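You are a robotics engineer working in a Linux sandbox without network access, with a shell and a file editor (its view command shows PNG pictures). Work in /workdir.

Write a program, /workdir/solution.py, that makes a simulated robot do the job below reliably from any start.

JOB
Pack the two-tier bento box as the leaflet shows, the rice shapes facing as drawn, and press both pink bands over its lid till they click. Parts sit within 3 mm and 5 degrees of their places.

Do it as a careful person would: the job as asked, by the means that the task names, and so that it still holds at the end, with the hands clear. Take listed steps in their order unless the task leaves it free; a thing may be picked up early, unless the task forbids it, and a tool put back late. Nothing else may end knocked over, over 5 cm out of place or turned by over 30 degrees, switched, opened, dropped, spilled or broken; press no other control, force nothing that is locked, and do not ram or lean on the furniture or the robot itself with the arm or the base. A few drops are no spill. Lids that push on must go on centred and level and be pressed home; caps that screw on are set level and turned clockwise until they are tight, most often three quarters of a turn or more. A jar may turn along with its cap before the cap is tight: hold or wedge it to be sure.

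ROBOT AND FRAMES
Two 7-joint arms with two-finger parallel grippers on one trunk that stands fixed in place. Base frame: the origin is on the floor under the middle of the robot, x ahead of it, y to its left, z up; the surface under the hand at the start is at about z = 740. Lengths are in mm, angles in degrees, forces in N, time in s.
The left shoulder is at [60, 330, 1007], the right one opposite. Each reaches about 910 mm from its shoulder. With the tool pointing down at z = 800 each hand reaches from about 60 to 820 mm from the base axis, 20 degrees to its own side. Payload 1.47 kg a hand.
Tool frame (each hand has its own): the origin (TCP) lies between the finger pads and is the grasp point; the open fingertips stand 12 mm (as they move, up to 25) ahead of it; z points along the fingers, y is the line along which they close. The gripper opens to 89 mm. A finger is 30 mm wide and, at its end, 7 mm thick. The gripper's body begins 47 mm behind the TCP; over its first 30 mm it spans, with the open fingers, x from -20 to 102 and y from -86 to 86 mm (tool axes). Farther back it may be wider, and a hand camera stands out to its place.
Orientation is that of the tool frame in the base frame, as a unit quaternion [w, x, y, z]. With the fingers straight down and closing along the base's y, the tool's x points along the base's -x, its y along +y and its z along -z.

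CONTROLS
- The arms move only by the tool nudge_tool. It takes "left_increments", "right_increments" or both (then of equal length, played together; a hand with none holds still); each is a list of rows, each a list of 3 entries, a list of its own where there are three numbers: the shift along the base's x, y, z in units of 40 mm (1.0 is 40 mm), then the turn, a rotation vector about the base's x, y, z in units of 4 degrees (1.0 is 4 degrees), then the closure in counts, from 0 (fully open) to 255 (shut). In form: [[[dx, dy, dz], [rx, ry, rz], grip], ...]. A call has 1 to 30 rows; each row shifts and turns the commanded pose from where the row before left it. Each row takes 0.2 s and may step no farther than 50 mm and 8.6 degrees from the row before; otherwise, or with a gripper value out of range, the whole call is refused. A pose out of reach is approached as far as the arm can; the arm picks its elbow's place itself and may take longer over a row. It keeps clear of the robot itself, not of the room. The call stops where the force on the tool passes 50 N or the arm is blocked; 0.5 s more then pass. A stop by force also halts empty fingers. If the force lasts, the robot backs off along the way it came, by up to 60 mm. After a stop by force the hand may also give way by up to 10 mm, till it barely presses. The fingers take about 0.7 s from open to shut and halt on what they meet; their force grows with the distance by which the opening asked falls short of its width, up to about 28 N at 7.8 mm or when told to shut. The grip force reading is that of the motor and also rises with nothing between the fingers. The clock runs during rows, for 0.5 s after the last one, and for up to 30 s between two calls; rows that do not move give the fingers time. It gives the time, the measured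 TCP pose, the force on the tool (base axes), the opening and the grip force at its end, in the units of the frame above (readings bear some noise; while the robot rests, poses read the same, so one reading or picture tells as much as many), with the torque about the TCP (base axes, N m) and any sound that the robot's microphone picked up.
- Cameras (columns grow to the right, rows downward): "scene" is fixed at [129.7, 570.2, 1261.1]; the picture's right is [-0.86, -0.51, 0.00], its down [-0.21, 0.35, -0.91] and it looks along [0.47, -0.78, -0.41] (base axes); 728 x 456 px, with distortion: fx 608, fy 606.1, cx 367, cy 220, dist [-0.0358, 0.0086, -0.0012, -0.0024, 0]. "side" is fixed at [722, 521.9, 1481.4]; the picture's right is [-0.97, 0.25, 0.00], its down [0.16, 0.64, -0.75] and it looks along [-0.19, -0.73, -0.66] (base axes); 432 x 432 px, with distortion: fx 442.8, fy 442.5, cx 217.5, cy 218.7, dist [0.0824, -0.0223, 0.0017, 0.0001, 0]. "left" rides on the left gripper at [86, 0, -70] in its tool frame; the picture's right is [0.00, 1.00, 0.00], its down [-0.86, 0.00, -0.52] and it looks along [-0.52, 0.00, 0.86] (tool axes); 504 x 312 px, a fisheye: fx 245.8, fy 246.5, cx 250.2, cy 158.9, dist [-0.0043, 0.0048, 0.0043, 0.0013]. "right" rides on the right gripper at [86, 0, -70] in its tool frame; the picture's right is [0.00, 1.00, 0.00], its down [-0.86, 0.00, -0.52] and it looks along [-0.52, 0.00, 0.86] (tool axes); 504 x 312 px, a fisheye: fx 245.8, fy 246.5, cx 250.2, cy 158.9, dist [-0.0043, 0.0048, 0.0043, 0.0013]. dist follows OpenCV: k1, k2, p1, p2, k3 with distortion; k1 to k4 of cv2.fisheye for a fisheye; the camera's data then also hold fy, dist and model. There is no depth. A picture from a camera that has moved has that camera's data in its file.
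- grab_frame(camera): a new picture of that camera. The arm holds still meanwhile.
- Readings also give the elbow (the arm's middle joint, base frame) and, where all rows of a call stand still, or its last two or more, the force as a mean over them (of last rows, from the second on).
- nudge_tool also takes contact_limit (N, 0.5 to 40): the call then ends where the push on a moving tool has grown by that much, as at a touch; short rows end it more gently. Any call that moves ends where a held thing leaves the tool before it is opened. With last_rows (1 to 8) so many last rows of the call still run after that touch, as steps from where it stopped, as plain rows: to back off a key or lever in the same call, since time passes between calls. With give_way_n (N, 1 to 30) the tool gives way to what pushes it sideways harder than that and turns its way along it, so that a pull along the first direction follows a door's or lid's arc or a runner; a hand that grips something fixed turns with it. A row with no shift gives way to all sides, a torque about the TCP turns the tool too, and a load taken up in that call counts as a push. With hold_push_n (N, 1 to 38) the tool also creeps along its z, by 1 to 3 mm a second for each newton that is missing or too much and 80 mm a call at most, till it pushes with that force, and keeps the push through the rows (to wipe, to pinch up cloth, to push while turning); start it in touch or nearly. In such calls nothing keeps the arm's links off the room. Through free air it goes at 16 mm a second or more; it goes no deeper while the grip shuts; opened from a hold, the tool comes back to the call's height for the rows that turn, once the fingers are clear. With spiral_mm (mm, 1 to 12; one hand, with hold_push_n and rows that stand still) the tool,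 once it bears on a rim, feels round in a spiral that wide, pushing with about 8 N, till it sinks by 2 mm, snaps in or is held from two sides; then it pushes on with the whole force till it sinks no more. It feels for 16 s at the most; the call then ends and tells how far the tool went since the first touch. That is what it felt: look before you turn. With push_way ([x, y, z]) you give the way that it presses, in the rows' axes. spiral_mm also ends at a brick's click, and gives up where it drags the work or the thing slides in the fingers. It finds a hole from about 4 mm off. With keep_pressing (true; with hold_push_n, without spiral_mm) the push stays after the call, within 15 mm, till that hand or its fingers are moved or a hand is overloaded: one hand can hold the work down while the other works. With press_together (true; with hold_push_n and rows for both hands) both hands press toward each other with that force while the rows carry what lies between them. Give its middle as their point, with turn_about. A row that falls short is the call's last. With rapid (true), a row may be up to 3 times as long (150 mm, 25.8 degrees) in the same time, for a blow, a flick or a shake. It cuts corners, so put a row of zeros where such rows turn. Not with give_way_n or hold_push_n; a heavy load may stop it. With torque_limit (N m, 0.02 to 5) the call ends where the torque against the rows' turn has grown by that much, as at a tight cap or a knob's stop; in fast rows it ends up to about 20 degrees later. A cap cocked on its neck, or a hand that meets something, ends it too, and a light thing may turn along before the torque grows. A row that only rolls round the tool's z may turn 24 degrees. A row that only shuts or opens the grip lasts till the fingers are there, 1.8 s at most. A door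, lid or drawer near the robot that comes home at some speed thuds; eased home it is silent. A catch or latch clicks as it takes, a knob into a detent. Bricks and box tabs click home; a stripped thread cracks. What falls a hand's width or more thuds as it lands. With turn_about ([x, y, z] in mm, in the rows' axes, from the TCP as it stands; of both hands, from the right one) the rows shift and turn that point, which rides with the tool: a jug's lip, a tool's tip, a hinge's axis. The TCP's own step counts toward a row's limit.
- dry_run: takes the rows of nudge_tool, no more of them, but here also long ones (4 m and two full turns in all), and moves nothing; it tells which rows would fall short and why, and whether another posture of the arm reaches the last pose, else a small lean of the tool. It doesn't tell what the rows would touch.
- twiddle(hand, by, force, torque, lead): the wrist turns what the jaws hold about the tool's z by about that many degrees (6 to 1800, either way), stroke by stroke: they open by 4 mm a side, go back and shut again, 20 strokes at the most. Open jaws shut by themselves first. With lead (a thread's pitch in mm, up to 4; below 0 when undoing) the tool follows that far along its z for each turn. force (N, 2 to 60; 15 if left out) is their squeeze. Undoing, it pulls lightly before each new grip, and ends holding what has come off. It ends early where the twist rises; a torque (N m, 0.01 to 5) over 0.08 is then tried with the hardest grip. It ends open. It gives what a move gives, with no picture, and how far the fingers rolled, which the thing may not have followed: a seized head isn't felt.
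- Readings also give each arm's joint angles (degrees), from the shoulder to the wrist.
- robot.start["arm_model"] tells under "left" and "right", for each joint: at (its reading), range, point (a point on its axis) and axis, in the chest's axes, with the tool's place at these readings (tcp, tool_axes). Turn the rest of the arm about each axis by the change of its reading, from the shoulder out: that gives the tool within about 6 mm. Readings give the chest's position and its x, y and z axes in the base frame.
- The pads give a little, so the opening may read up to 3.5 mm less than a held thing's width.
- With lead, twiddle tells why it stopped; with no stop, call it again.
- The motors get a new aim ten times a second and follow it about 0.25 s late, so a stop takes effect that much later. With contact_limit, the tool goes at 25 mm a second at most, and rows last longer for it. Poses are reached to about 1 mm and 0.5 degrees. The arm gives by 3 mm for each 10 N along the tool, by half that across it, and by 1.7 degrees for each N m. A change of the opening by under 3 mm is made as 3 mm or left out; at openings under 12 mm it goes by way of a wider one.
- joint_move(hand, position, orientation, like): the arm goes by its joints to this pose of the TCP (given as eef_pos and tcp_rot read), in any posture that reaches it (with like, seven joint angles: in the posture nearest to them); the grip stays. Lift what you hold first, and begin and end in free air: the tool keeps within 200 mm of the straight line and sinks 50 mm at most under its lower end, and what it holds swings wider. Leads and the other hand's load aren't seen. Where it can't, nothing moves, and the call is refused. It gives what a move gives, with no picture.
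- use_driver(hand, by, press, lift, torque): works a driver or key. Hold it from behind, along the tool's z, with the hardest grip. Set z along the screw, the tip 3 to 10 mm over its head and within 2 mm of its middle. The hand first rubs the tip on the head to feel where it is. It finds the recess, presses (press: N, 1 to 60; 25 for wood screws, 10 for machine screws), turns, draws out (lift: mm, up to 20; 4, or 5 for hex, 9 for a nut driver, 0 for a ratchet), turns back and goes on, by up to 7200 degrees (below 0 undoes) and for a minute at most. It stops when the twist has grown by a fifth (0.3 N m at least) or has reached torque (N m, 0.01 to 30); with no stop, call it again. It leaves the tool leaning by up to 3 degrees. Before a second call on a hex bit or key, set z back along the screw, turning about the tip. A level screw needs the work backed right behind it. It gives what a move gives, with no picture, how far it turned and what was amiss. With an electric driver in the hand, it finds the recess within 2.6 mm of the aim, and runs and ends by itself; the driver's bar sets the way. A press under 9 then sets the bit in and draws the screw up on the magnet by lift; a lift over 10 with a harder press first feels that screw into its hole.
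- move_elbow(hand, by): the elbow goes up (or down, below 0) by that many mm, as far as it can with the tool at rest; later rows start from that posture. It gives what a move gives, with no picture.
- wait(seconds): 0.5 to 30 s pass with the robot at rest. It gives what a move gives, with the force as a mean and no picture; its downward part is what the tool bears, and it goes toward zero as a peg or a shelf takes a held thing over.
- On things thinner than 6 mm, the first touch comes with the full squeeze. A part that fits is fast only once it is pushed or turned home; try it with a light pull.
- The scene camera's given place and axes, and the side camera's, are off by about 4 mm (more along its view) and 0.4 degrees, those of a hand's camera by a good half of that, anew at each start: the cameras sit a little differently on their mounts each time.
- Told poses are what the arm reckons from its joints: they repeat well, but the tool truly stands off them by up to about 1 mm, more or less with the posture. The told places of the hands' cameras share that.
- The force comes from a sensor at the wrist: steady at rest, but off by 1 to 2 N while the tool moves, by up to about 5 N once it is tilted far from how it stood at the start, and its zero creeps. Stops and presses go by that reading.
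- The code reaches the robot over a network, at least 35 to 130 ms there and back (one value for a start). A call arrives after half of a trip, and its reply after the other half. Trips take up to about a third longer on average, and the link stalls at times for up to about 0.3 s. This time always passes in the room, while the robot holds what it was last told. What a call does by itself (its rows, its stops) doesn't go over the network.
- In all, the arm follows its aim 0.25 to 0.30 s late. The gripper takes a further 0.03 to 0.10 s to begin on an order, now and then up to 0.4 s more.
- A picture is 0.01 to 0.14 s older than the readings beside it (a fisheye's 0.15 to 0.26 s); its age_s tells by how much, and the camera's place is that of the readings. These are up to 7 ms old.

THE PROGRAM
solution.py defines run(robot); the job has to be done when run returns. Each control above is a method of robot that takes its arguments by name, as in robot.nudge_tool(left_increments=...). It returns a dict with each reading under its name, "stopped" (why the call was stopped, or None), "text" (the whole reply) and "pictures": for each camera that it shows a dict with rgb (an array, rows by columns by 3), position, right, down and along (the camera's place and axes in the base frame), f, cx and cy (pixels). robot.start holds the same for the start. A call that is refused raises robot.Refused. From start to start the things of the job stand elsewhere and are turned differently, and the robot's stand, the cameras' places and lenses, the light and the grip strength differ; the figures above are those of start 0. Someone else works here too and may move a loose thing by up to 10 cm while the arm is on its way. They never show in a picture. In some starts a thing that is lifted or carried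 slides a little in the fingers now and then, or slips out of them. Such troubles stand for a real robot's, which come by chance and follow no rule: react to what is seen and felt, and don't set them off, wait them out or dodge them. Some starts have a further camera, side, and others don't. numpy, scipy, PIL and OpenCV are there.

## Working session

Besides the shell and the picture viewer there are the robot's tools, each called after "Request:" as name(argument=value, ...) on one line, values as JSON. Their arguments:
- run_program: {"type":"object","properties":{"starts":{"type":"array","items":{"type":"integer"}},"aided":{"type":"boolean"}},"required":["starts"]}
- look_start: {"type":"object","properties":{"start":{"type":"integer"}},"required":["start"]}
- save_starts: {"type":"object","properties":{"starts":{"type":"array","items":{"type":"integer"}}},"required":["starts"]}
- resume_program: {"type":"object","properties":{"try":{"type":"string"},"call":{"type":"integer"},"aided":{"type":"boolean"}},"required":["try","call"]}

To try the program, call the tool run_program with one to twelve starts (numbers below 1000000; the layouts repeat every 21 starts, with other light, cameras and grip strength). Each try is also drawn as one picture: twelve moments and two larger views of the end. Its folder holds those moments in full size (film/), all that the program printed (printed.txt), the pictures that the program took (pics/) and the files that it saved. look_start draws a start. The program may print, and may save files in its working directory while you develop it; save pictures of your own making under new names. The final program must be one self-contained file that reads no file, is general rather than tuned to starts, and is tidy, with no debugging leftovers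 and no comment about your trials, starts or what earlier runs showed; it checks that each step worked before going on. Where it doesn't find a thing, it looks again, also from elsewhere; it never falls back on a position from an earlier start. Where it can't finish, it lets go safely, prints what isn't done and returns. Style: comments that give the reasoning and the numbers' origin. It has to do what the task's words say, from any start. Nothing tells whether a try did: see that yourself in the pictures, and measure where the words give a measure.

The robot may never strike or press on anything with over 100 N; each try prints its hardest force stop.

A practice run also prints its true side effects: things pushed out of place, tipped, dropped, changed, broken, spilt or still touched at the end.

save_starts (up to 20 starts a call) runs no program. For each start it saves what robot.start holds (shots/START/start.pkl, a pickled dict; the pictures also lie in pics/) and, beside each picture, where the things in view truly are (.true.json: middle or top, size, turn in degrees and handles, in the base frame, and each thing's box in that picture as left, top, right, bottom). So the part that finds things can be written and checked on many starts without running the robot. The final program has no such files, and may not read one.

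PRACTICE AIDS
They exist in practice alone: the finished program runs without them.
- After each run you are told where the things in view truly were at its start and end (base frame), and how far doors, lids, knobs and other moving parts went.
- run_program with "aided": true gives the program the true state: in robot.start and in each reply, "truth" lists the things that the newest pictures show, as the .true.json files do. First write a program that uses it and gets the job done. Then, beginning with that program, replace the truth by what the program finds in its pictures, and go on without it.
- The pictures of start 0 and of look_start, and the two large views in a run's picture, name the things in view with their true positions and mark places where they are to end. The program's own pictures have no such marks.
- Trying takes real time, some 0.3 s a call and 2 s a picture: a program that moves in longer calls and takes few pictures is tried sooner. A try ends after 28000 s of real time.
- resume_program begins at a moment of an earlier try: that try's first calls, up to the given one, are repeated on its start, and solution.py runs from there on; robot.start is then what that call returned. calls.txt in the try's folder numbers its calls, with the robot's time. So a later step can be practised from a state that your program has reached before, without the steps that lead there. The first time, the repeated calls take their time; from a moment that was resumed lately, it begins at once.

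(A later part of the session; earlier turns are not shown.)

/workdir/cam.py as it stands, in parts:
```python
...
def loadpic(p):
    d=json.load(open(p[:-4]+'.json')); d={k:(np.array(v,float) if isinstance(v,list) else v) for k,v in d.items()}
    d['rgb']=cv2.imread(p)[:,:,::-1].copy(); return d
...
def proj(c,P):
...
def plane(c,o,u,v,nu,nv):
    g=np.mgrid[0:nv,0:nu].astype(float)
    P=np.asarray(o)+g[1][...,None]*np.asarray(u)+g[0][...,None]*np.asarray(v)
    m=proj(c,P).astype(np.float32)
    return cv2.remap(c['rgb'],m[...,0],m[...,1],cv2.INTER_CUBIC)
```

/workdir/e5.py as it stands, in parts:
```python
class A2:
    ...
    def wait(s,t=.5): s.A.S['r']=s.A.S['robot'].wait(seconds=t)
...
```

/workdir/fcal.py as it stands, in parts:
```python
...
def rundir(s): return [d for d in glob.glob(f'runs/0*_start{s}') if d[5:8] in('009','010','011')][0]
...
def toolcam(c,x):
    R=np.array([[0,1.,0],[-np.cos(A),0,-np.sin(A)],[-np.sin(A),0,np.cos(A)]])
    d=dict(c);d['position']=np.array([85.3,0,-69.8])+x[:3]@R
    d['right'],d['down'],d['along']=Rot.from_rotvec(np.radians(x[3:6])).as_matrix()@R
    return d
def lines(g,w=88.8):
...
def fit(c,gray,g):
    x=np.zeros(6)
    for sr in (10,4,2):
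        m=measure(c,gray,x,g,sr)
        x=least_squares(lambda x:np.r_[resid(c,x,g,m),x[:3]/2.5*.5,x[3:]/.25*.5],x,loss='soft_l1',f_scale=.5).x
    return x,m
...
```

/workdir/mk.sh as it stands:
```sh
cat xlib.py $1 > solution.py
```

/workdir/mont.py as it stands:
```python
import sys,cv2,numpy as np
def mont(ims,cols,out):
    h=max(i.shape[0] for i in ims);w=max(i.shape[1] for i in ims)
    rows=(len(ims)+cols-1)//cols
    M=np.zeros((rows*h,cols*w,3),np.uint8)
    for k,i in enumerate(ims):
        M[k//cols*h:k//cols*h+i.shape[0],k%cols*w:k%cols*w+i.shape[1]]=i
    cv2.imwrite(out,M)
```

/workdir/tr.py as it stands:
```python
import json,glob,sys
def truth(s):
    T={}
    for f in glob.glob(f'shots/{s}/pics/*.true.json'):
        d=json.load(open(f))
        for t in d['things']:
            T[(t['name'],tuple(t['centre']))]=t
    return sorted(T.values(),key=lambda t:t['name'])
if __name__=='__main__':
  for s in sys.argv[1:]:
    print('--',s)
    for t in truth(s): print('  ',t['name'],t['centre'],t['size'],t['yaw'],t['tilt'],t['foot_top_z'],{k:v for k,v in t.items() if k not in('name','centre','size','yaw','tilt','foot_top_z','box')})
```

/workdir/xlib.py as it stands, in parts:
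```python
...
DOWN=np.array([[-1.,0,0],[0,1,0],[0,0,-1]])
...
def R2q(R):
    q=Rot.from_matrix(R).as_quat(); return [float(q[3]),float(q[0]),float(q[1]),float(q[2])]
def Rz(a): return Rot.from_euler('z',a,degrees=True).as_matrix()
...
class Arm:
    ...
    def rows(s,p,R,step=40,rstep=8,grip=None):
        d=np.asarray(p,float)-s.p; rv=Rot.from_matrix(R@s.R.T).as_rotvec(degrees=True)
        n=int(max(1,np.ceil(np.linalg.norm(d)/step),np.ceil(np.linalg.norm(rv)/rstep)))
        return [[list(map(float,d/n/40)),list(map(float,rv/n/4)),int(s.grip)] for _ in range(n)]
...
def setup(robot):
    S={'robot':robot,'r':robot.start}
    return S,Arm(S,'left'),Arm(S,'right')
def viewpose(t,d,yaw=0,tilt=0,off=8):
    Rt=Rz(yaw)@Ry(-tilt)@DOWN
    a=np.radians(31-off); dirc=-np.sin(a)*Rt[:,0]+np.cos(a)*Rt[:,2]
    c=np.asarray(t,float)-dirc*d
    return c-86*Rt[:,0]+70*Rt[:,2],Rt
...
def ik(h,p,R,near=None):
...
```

View /workdir/v/a.png

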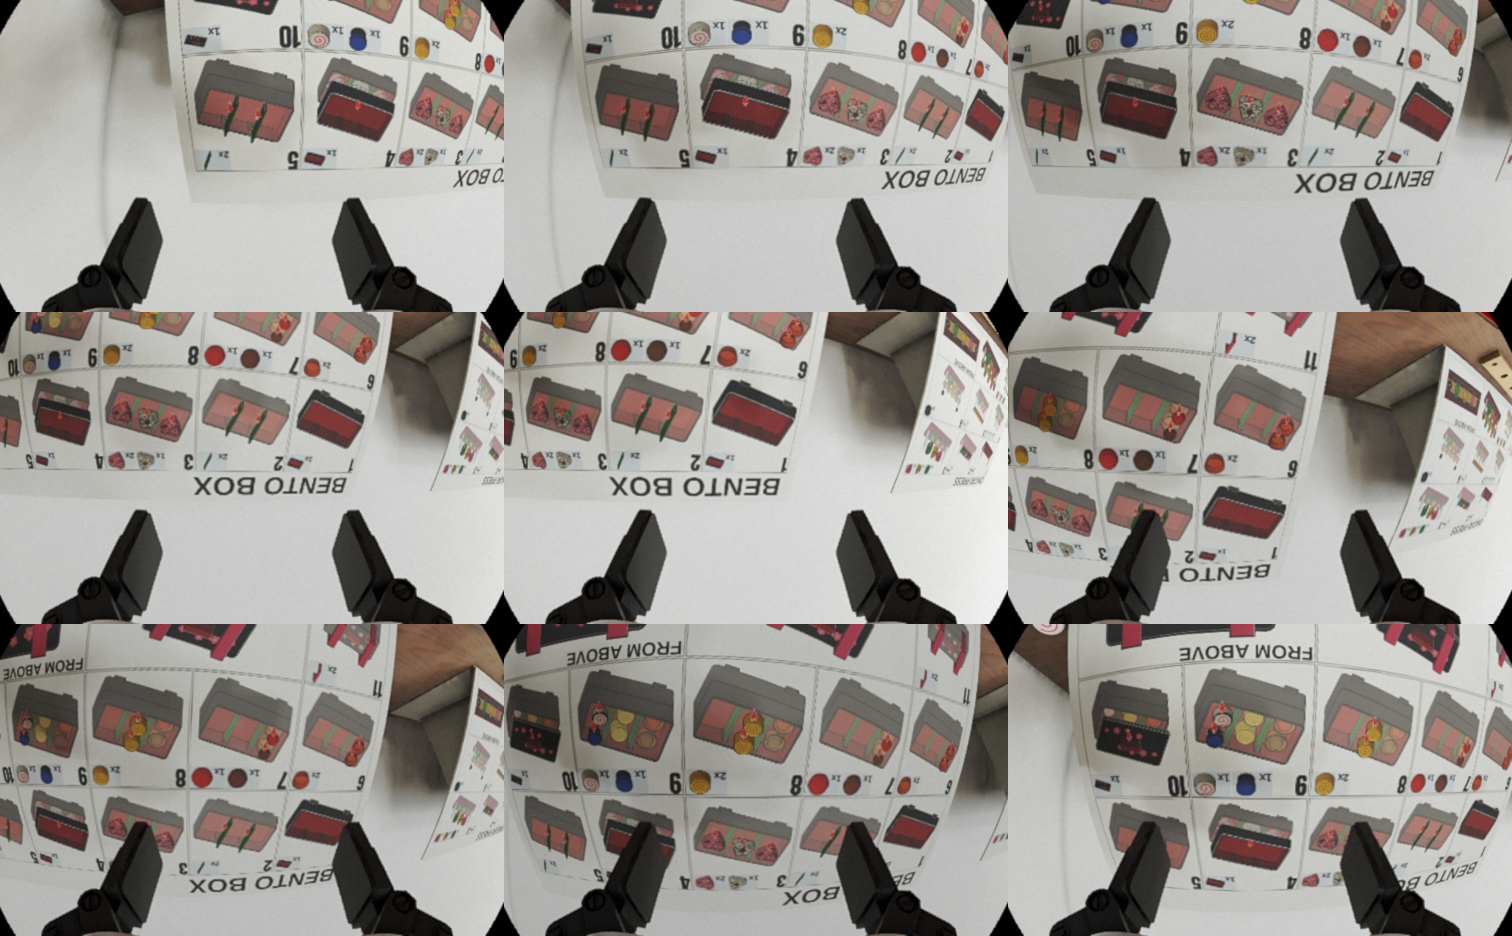

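View /workdir/v/b.png

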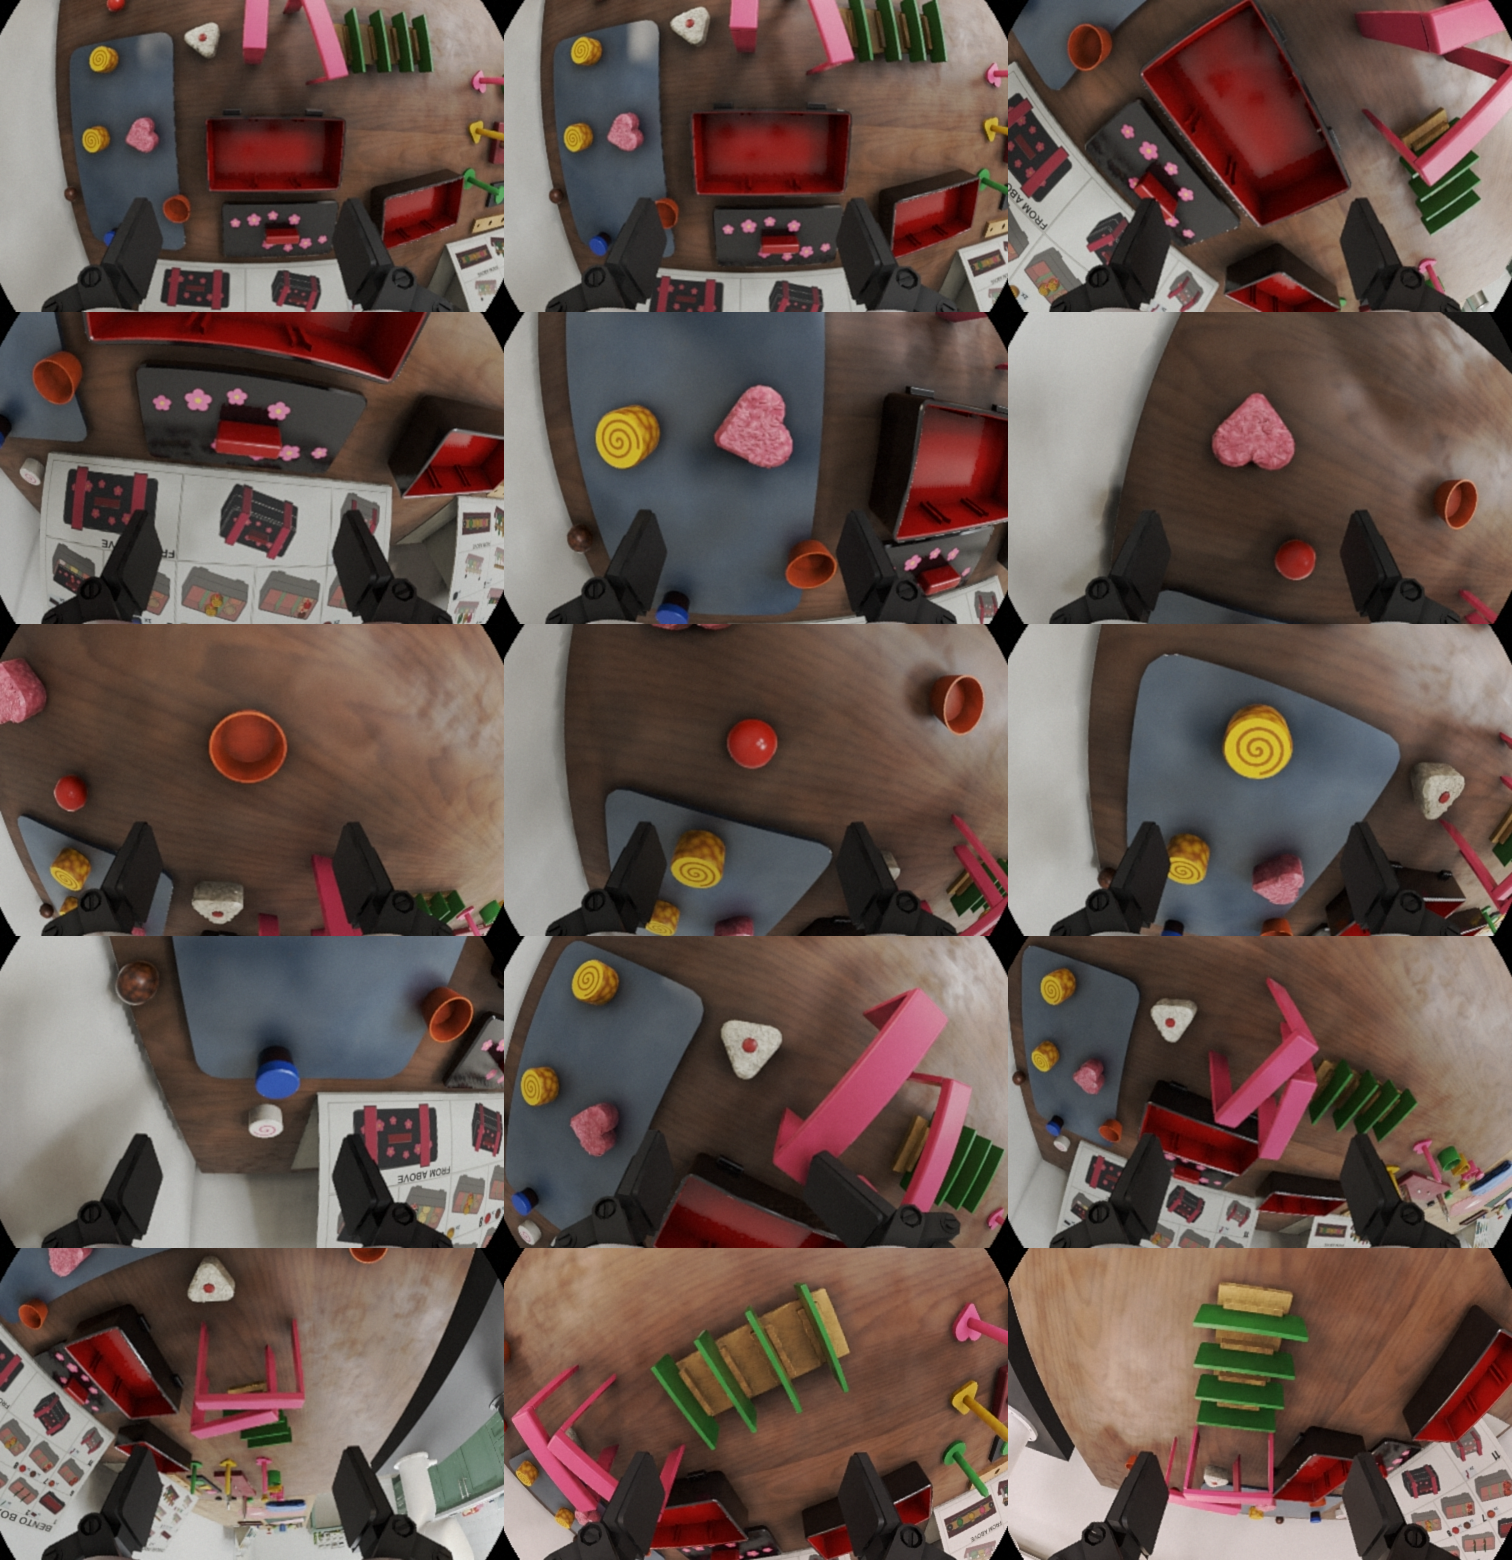

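View /workdir/v/l0.png

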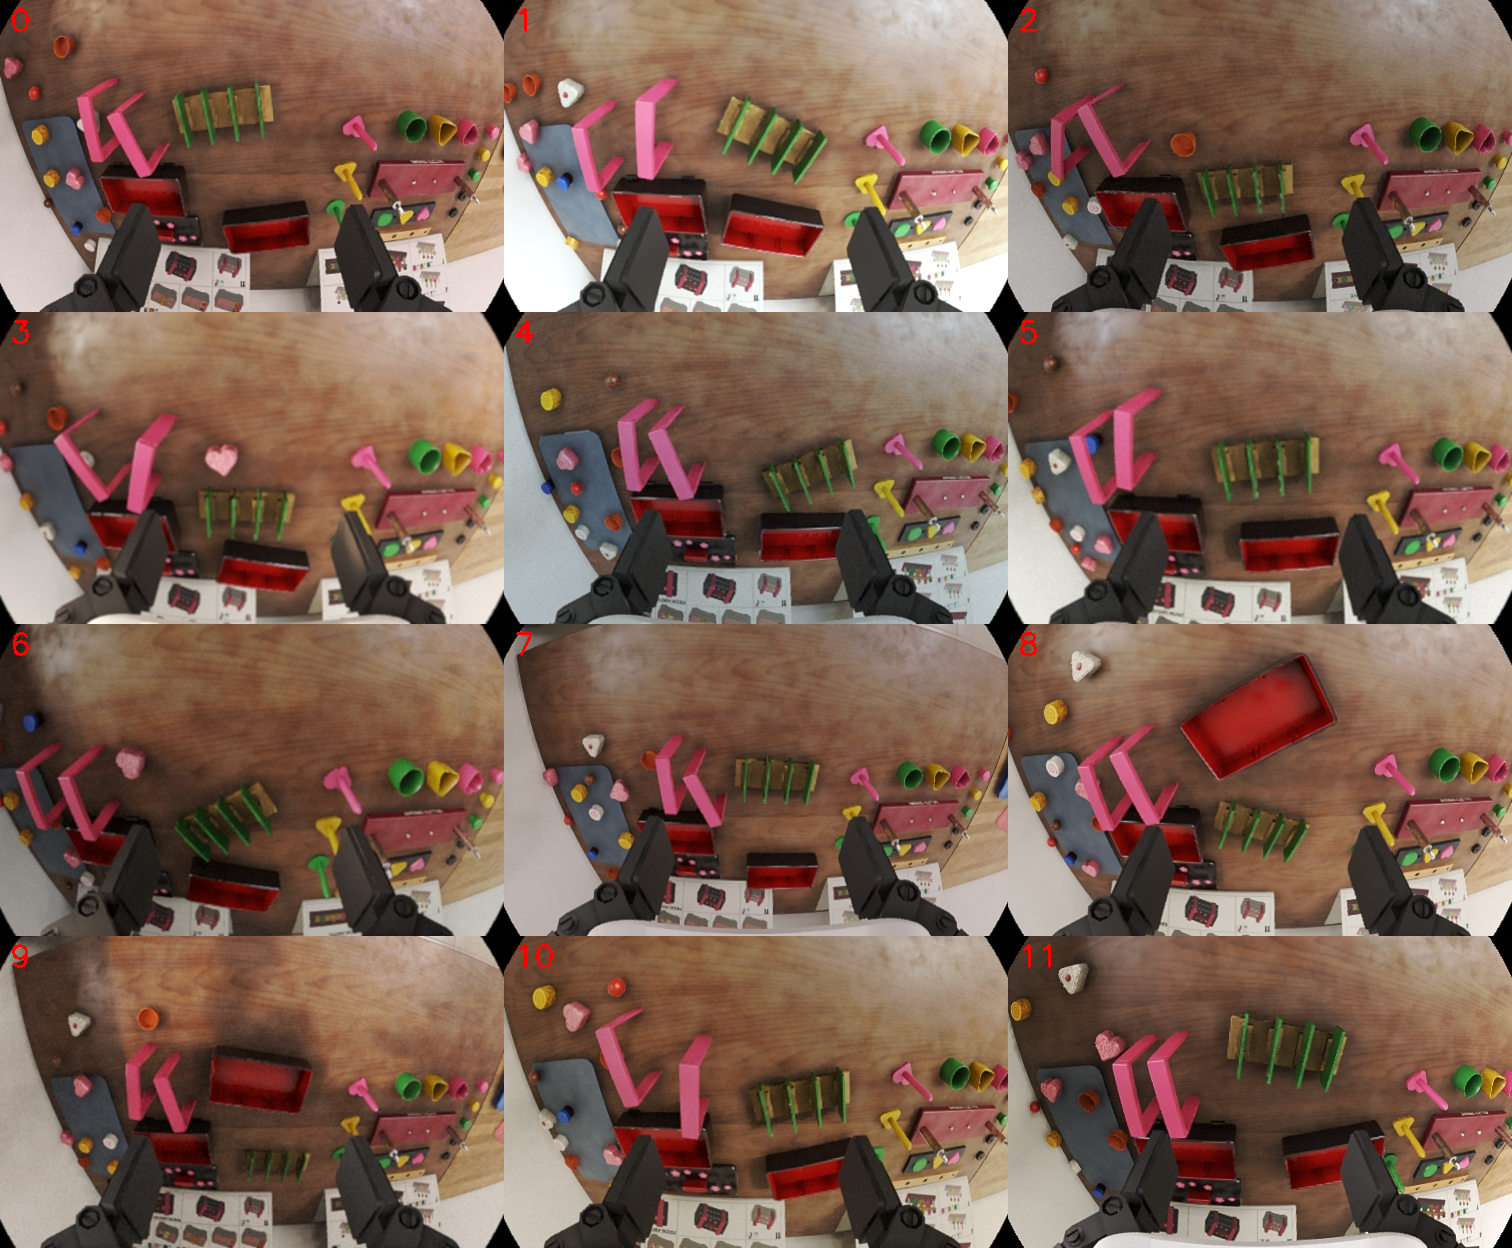

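```bash
cd /workdir; cat t.py | head -40; cat runs/004_start0/calls.txt | cut -c1-220 | head -30; cat runs/004_start0/pics/009_right.json
```

```text
from xlib import *
for h in ('left','right'):
  for p,y,t in (([400,300,1000],-90,0),([670,-197,800],0,0),([670,-197,800],180,0),([350,-130,860],75,0),([350,-130,860],345,0),([800,-125,770],0,20),([670,-150,770],0,25)):
    R=Rz(y)@Ry(-t)@DOWN;q=ik(h,np.array(p,float),R)
    if q is None: print(h,p,None);continue
    f=fk(h,q);print(h,p,y,np.round(q,1),np.round(f[0]-p,2),np.round(np.abs(f[1]-R).max(),4),np.round(f[2]))
1 2.2 s nudge_tool
2 4.6 s nudge_tool
3 7.8 s nudge_tool
4 7.9 s grab_frame
5 9.2 s nudge_tool
6 9.3 s grab_frame
7 10.5 s nudge_tool
8 10.6 s grab_frame
9 11.9 s nudge_tool
10 12.0 s grab_frame
11 13.1 s nudge_tool
12 13.2 s grab_frame
13 14.6 s nudge_tool
14 14.7 s grab_frame
15 15.8 s nudge_tool
16 15.9 s grab_frame
17 17.0 s nudge_tool
18 17.1 s grab_frame
19 18.2 s nudge_tool
20 18.4 s grab_frame
21 19.5 s nudge_tool
22 19.6 s grab_frame
23 22.1 s nudge_tool
24 22.2 s dry_run
25 22.3 s dry_run
{"position": [812.5, -241.1, 983.6], "right": [-0.1303, 0.9914, -0.0013], "down": [0.0711, 0.0105, 0.9975], "along": [0.9889, 0.1298, -0.0718], "f": 245.8, "cx": 250.2, "cy": 158.9, "fy": 246.5, "dist": [-0.0043, 0.0048, 0.0043, 0.0013], "model": "fisheye", "age_s": 0.231}
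```

```bash
cd /workdir; cat > leaf.py <<'E'
from cam import *
from mont import mont
import glob
from scipy.optimize import minimize
fs=sorted(glob.glob('runs/004_start0/pics/*right.png'))[1:]
C=[loadpic(f) for f in fs]
o=np.array([869,-17,742.]);u=np.array([856-869,-428+17,0.]);u/=np.linalg.norm(u)
def frame(x):
    a=np.radians(x[0]);n=np.array([-u[1],u[0],0]);n=n*np.sign(n[0])
    R=cv2.Rodrigues(np.array([0,0,np.radians(x[2])]))[0]
    return o+n*x[1],R@u,R@(n*np.sin(a)+np.array([0,0,1])*np.cos(a))
def rect(c,x,s=1,box=(0,0,410,300)):
    O,U,V=frame(x)
    return plane(c,O+U*box[0]+V*(300-box[1]),U/s,-V/s,int((box[2]-box[0])*s),int((box[3]-box[1])*s))
def cost(x):
    e=0
    for i,j,b in((1,2,(170,40,330,110)),(2,3,(90,40,250,110)),(7,8,(170,120,330,190)),(2,7,(170,60,330,120))):
        A=rect(C[i],x,1,b).astype(float).mean(2);B=rect(C[j],x,1,b).astype(float).mean(2)
        e-=np.corrcoef(cv2.GaussianBlur(A,(0,0),1).ravel(),cv2.GaussianBlur(B,(0,0),1).ravel())[0,1]
    return e
if __name__=='__main__':
    r=minimize(cost,[28,0,0],method='Nelder-Mead',options=dict(initial_simplex=[[28,0,0],[30,0,0],[28,6,0],[28,0,1]]));print(r.x,r.fun)
    x=r.x
    mont([rect(C[i],x,8,b)[:,:,::-1] for i,b in((3,(85,35,175,115)),(2,(160,35,250,115)),(6,(10,115,100,195)),(6,(85,115,175,195)),(7,(160,115,250,195)),(8,(235,115,325,195)))],2,'v/a.png')
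E
python leaf.py
```

```text
[30.15463212 -6.54371531  1.50143812] -3.8110806376397584
```

View /workdir/v/a.png

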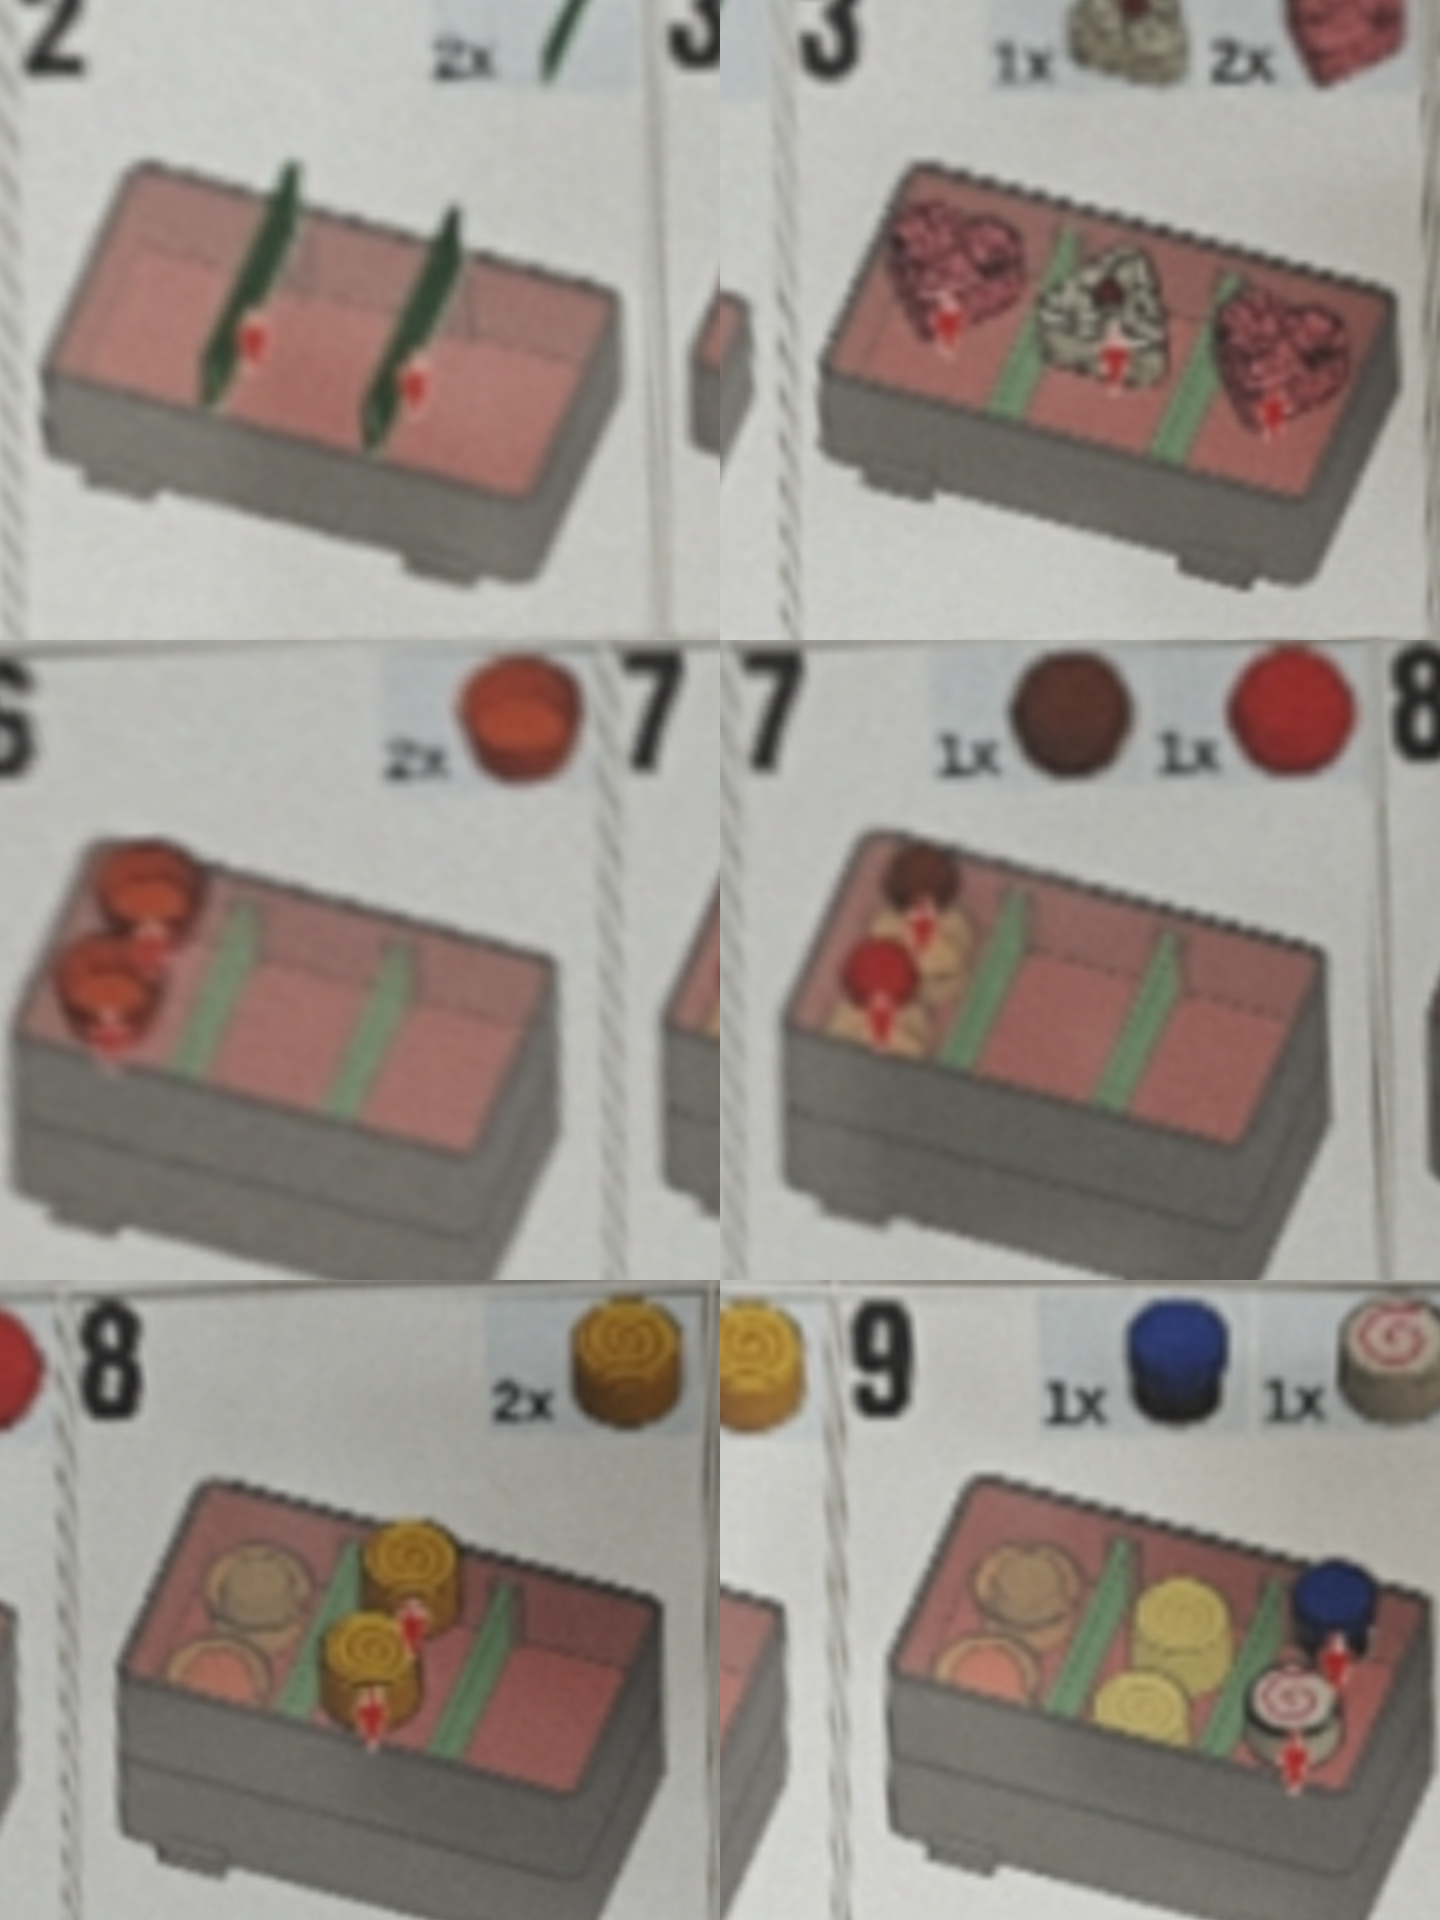

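```bash
cd /workdir; cat > t.py <<'E'
from fcal import *
from mont import mont
ims=[]
for s,h in((0,'right'),(7,'left')):
    cs=[loadpic(f) for f in sorted(glob.glob(rundir(s)+f'/pics/*{h}.png'))]
    m=np.mean([c['rgb'].astype(float) for c in cs],0)
    m=(255*np.clip(m/140,0,1)**.7).astype(np.uint8)
    k=4;im=cv2.resize(m[170:,20:480],None,fx=k,fy=k,interpolation=cv2.INTER_CUBIC)
    x,_=fit(cs[0],m.mean(2),np.array([-.5,0,1,0,0.]))
    for p in proj(toolcam(cs[0],x),lines(np.array([-.5,0,1,0,0.]))[0]):
        cv2.circle(im,tuple(np.round((p-[20,170]+.5)*k-.5).astype(int)),1,(0,255,0),-1)
    ims.append(im[:,:,::-1]);print(x,cs[0]['cx'],cs[0]['cy'],cs[0]['f'],cs[0]['dist'])
mont(ims,1,'v/a.png')
E
python t.py
```

```text
[ 1.07618244  4.70987951  0.0592922  -2.60918178 -0.32433677  0.04194383] 250.2 158.9 245.8 [-0.0043  0.0048  0.0043  0.0013]
[-0.87471857  6.71674082 -4.6366418  -2.4952036   0.04639757 -0.13410955] 250.2 158.9 245.8 [-0.0043  0.0048  0.0043  0.0013]
```

View /workdir/v/a.png

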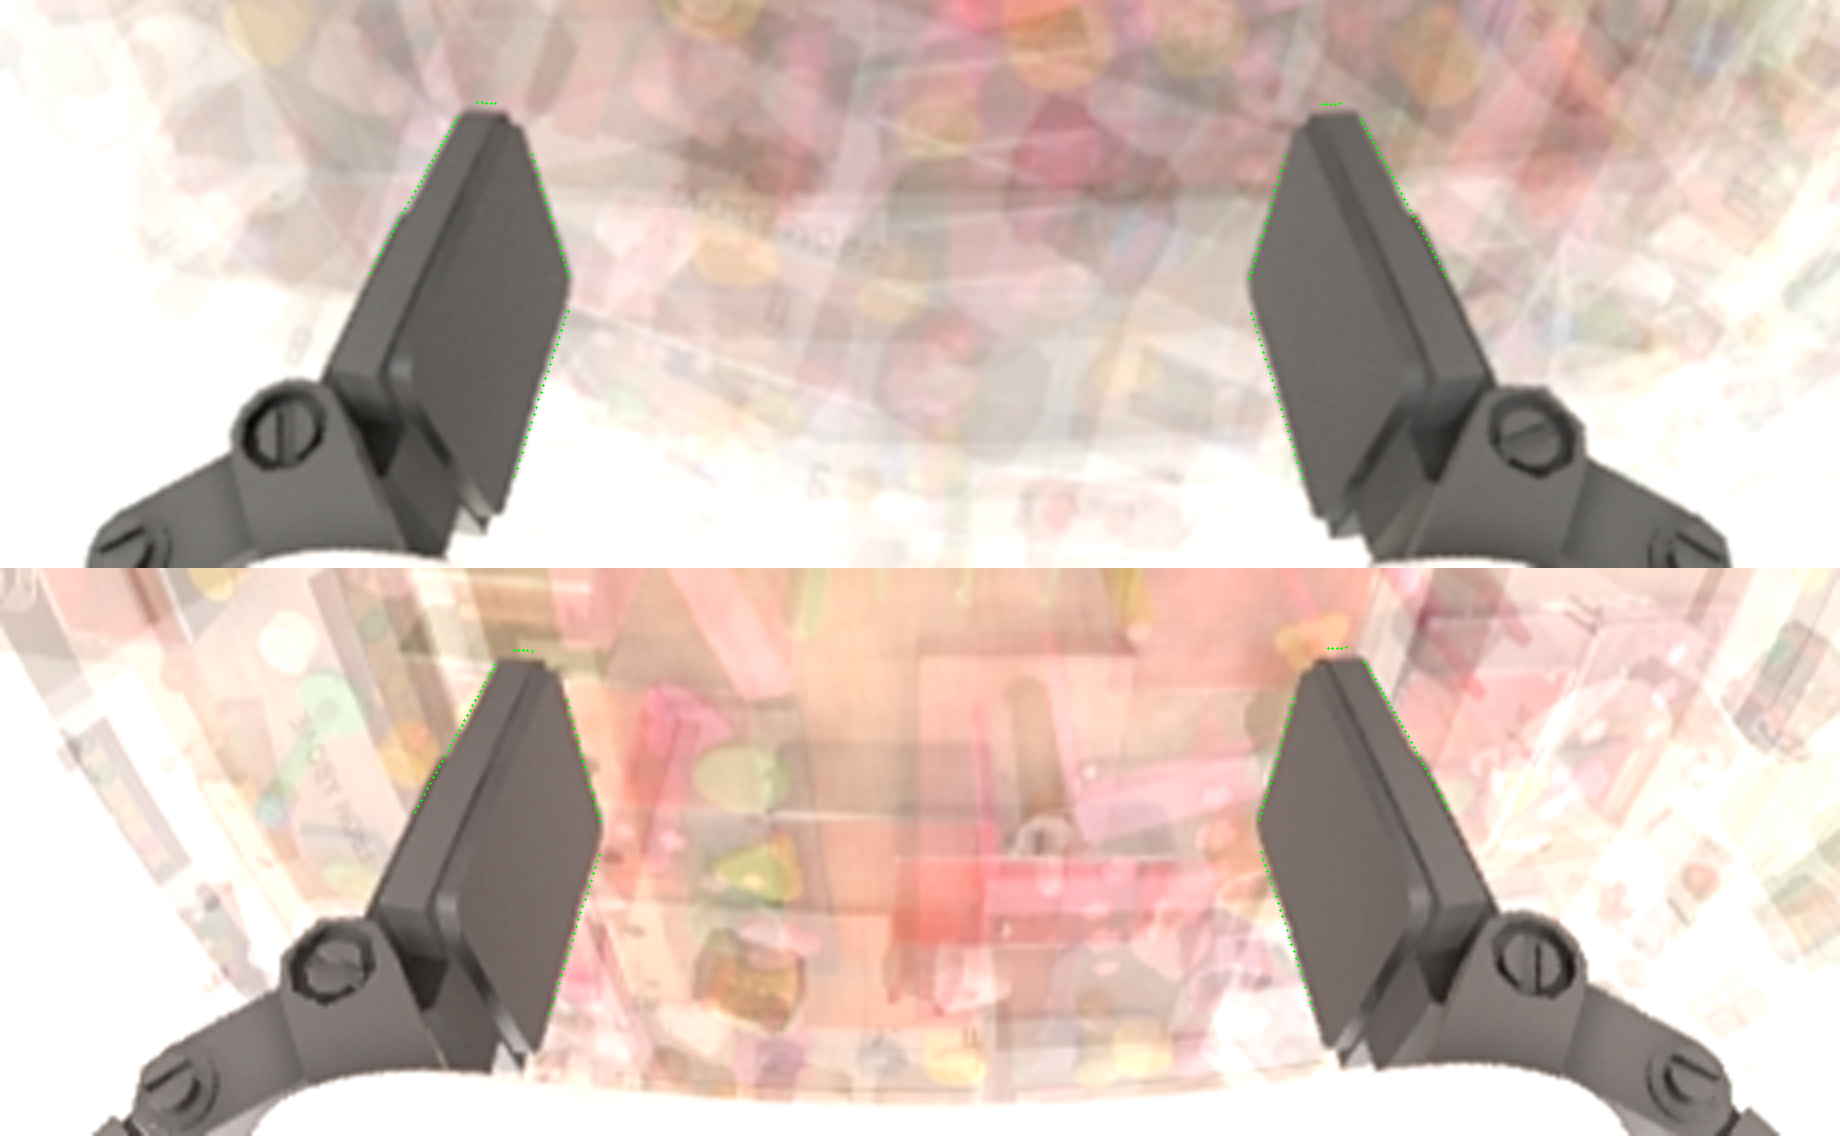

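```bash
cd /workdir; cat > fcal2.py <<'E'
from cam import *
from scipy.spatial.transform import Rotation as Rot
from scipy.optimize import least_squares
from scipy.ndimage import map_coordinates
import glob,pickle,os
def rundir(s): return [d for d in glob.glob(f'runs/0*_start{s}') if d[5:8] in('009','010','011')][0]
A=np.arcsin(0.5174)
R0=np.array([[0,1.,0],[-np.cos(A),0,-np.sin(A)],[-np.sin(A),0,np.cos(A)]])
def toolcam(c,x):
    d=dict(c);d['position']=np.array([86,0,-70])+x[:3]@R0
    d['right'],d['down'],d['along']=Rot.from_rotvec(np.radians(x[3:6])).as_matrix()@R0
    return d
L0=np.array([[(-11,44.4,12.5),(9,44.4,12.5)],[(-15,44.4,7),(-15,44.4,-18)],[(15,51.4,9),(15,51.4,1)],[(15,51.4,-7),(15,51.4,-19)],[(15,50,12),(15,47.8,12)]],float)
NP=[20,24,10,14,5]
def lines(L):
    P=[];T=[];S=[]
    for s in(-1,1):
      for (a,b),n in zip(L*[1,s,1],NP):
        t=np.linspace(0,1,n)[:,None]
        P.append(a+(b-a)*t);T.append(np.tile((b-a)/np.linalg.norm(b-a),(n,1)));S.append(np.full(n,s))
    return np.vstack(P),np.vstack(T),np.concatenate(S)
def measure(c,gray,x,L,sr):
    d=toolcam(c,x);P,T,S=lines(L);u=proj(d,P);t=proj(d,P+T*.5)-u;t/=np.linalg.norm(t,axis=1)[:,None]
    n=np.c_[-t[:,1],t[:,0]]
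    ctr=proj(d,np.c_[0*S+5,S*47,0*S-5.]);n*=np.sign(((u-ctr)*n).sum(1))[:,None]
    s=np.arange(-sr-1,sr+1.01,.25);q=u[:,None]+n[:,None]*s[:,None]
    pr=map_coordinates(gray,[q[...,1],q[...,0]],order=3);gr=pr[:,6:]-pr[:,:-6];s=s[3:-3]
    k=np.clip(gr.argmax(1),1,len(s)-2);i=np.arange(len(k));a,b,cc=gr[i,k-1],gr[i,k],gr[i,k+1]
    off=s[k]+.25*np.clip((a-cc)/(2*(a-2*b+cc)-1e-9),-1,1)
    return u+n*off[:,None],n
def resid(c,x,L,m):
    return ((proj(toolcam(c,x),lines(L)[0])-m[0])*m[1]).sum(1)
def fit(c,gray,L,sr=.25):
    x=np.zeros(6)
    for r in (14,6,3,2):
        m=measure(c,gray,x,L,r)
        x=least_squares(lambda x:np.r_[resid(c,x,L,m),x[:3]/2.5*.6,x[3:]/sr*.6],x,loss='soft_l1',f_scale=.5).x
    return x,m
def data():
    D=[]
    for s in range(21):
        for h in('left','right'):
            cs=[loadpic(f) for f in sorted(glob.glob(rundir(s)+f'/pics/*{h}.png'))]
            D.append((cs[0],np.mean([c['rgb'].astype(float).mean(2) for c in cs],0)))
    return D
if __name__=='__main__':
    np.set_printoptions(precision=2,suppress=True,linewidth=200)
    D=data();L=L0.copy()
    for it in range(6):
        F=[fit(c,gr,L,.25 if it>1 else .05) for c,gr in D]
        X=np.array([f[0] for f in F]);mu=X.mean(0);mu[[0,4,5]]=0
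        r=lambda v:np.concatenate([resid(c,f[0]-mu,L0+v.reshape(L0.shape),f[1]) for (c,_),f in zip(D,F)]+[(v.reshape(L0.shape)*[1,3,1]).ravel()*.5])
        v=least_squares(r,(L-L0).ravel(),loss='soft_l1',f_scale=.5).x;L=L0+v.reshape(L0.shape)
        print(X.mean(0),X.std(0),np.median(np.abs(r(v))))
    print(L.round(2).tolist());print(X[:16])
    e=np.array([resid(c,f[0],L,f[1]) for (c,_),f in zip(D,F)]);print(np.median(e,0)[:73]);print(np.median(np.abs(e),1))
    pickle.dump((L,X),open('fcal.pkl','wb'))
E
time python fcal2.py
```

```text
[ 0.21  0.37  2.13 -0.04 -0.    0.01] [1.38 1.49 2.92 0.01 0.01 0.07] 0.10704751342089275
[ 0.19  0.01  0.01 -0.   -0.01  0.  ] [1.38 1.49 2.94 0.   0.01 0.09] 0.10371875435109355
[-0.06  0.   -0.   -0.   -0.11  0.04] [1.3  1.45 2.95 0.08 0.1  0.13] 0.09595864591248018
[-0.07 -0.    0.    0.   -0.11  0.04] [1.27 1.44 2.96 0.08 0.11 0.13] 0.09498350010794399
[-0.07 -0.    0.    0.   -0.11  0.04] [1.26 1.44 2.96 0.09 0.11 0.13] 0.09536979361295062
[-0.07 -0.    0.    0.   -0.11  0.04] [1.25 1.43 2.96 0.09 0.11 0.13] 0.09565110440199576
[[[-10.99, 44.83, 11.74], [9.01, 44.74, 11.63]], [[-13.92, 44.43, 7.01], [-13.43, 44.2, -17.97]], [[16.35, 51.18, 9.12], [16.87, 50.85, 1.16]], [[10.75, 56.38, -7.17], [11.45, 55.89, -19.17]], [[15.08, 50.0, 11.35], [15.04, 47.8, 11.36]]]
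[[ 1.43 -1.31  4.25 -0.05 -0.08  0.08]
 [ 1.38  0.79  0.81  0.03 -0.2   0.02]
 [-2.3  -2.36  8.23  0.18 -0.08  0.22]
 [ 0.59 -0.63  1.75  0.05 -0.3  -0.02]
 [ 0.74  1.12  1.02 -0.03 -0.08 -0.11]
 [-1.01 -1.74  2.5  -0.02  0.08  0.  ]
 [ 0.01 -0.26 -4.91 -0.05 -0.2   0.13]
 [ 0.49  0.47 -0.1   0.03 -0.03 -0.18]
 [ 0.48  0.52 -3.58 -0.03 -0.16 -0.08]
 [-1.68 -1.71 -0.11 -0.11 -0.16 -0.13]
 [ 2.34 -0.44  0.84 -0.11 -0.07  0.32]
 [ 0.4  -1.91 -4.41 -0.07 -0.01 -0.01]
 [ 1.45 -0.06  2.3  -0.2  -0.31 -0.02]
 [-3.12  1.45 -0.85  0.08  0.05  0.12]
 [-1.19  2.75 -3.98  0.02 -0.07 -0.06]
 [ 2.03 -1.42  0.38 -0.03 -0.22  0.18]]
[ 0.04  0.06  0.    0.04  0.03 -0.02 -0.    0.07  0.01  0.03  0.07  0.   -0.02  0.02 -0.01  0.01  0.04  0.01  0.02  0.03  0.02  0.01  0.05  0.1   0.07  0.05  0.02  0.06  0.01  0.02  0.05  0.07 -0.02
  0.05  0.03  0.06  0.03  0.07 -0.03  0.05  0.01  0.02 -0.02  0.02  0.1   0.01 -0.02  0.    0.05  0.08  0.09  0.04  0.03  0.04 -0.    0.04  0.07  0.04  0.04  0.04  0.04  0.01  0.04  0.04  0.02  0.06
  0.05  0.04 -0.05 -0.06 -0.07 -0.08 -0.04]
[0.13 0.06 0.08 0.09 0.1  0.1  0.14 0.07 0.1  0.13 0.11 0.06 0.11 0.06 0.09 0.08 0.11 0.09 0.1  0.08 0.11 0.07 0.15 0.07 0.1  0.11 0.09 0.09 0.1  0.11 0.09 0.06 0.12 0.14 0.09 0.12 0.08 0.07 0.11
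 0.11 0.08 0.16]
real	0m22.202s
user	0m24.673s
sys	0m0.192s
```

```bash
cd /workdir
cat > e7.py <<'E'
class A2:
    def __init__(s,A): s.A=A
    def jump(s,p,R):
        s.p=np.array(p,float);s.R=R;q=ik(s.A.h,s.p,R)
        if q is None: print('no ik',p);return False
        s.A.S['r']=s.A.S['robot'].joint_move(hand=s.A.h,position=[float(v) for v in p],orientation=R2q(R),like=[float(v) for v in q]);return True
def run(robot):
    S,L,Rr=setup(robot);l=A2(L);r=A2(Rr)
    T={t['name']:t for t in robot.start['truth']}
    S['r']=robot.nudge_tool(right_increments=Rr.rows([400,-300,1040],Rr.R))
    l.jump([320,380,1000],Rz(270)@DOWN)
    def V(t,d,yaw,tilt,off=8):
        p,R=viewpose(t,d,yaw,tilt,off)
        if r.jump([p[0],p[1],max(p[2],900)],R) and r.jump(p,R):
            robot.wait(seconds=.5);robot.grab_frame(camera='right');r.jump([p[0],p[1],max(p[2],900)],R)
    b=np.array(T['bento box']['centre'],float);b[2]=785;print(b)
    for yaw in (90,180,270,345): V(b,150,yaw,0)
    for yaw in (90,270): V(b,190,yaw,0,25)
    V(b+[0,0,-20],190,180,-25);V(b+[0,0,-20],190,90,25);V(b+[0,0,-20],190,270,25)
    V(b+[0,50,-20],170,330,25); V(b+[0,0,-20],190,330,35)
E
sh mk.sh e7.py; python tr.py 12
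```

```text
-- 12
   bento box [464.0, 36.0, 762.0] [174.0, 108.0, 45.0] -180.0 0 [740.0, 785.0] {}
   bento lid [801.0, -148.0, 760.0] [174.0, 96.0, 39.0] -91.0 0 [740.0, 779.0] {}
   cherry tomato [744.0, -416.0, 761.0] [27.0, 27.0, 24.0] -71.0 0 [749.0, 773.0] {}
   green divider [620.0, 145.0, 764.0] [4.0, 87.0, 33.0] -90.0 0 [748.0, 781.0] {}
   green divider [620.0, 105.0, 764.0] [4.0, 87.0, 33.0] -90.0 0 [748.0, 781.0] {}
   green divider [620.0, 65.0, 764.0] [4.0, 87.0, 33.0] -90.0 0 [748.0, 781.0] {}
   green divider [620.0, 25.0, 764.0] [4.0, 87.0, 33.0] -90.0 0 [748.0, 781.0] {}
   heart onigiri [561.0, -265.0, 762.0] [45.0, 41.0, 26.0] -113.0 0 [749.0, 776.0] {}
   heart onigiri [707.0, -218.0, 753.0] [45.0, 41.0, 26.0] 57.0 0 [740.0, 767.0] {}
   meatball [460.0, -312.0, 752.0] [27.0, 27.0, 25.0] 158.0 0 [740.0, 765.0] {}
   omelette roll [678.0, -147.0, 753.0] [36.0, 36.0, 26.0] -118.0 0 [740.0, 766.0] {}
   omelette roll [506.0, -441.0, 758.0] [36.0, 36.0, 26.0] -163.0 24 [738.0, 779.0] {}
   orange food cup [641.0, -74.0, 750.0] [39.0, 39.0, 20.0] 65.0 0 [740.0, 760.0] {}
   orange food cup [652.0, -454.0, 755.0] [39.0, 39.0, 20.0] -92.0 20 [738.0, 771.0] {}
   triangle onigiri [605.0, -377.0, 762.0] [45.0, 41.0, 26.0] 109.0 0 [749.0, 775.0] {}
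   upper bento tier [789.0, 164.0, 766.0] [174.0, 96.0, 51.0] 175.0 0 [740.0, 791.0] {}
```

```bash
cd /workdir; python -c "
import cv2,glob
from mont import mont
mont([cv2.imread(f) for f in sorted(glob.glob('runs/010_start12/pics/*.png'))[4:]][:12],3,'v/a.png')"
```

```text
(no output)
```

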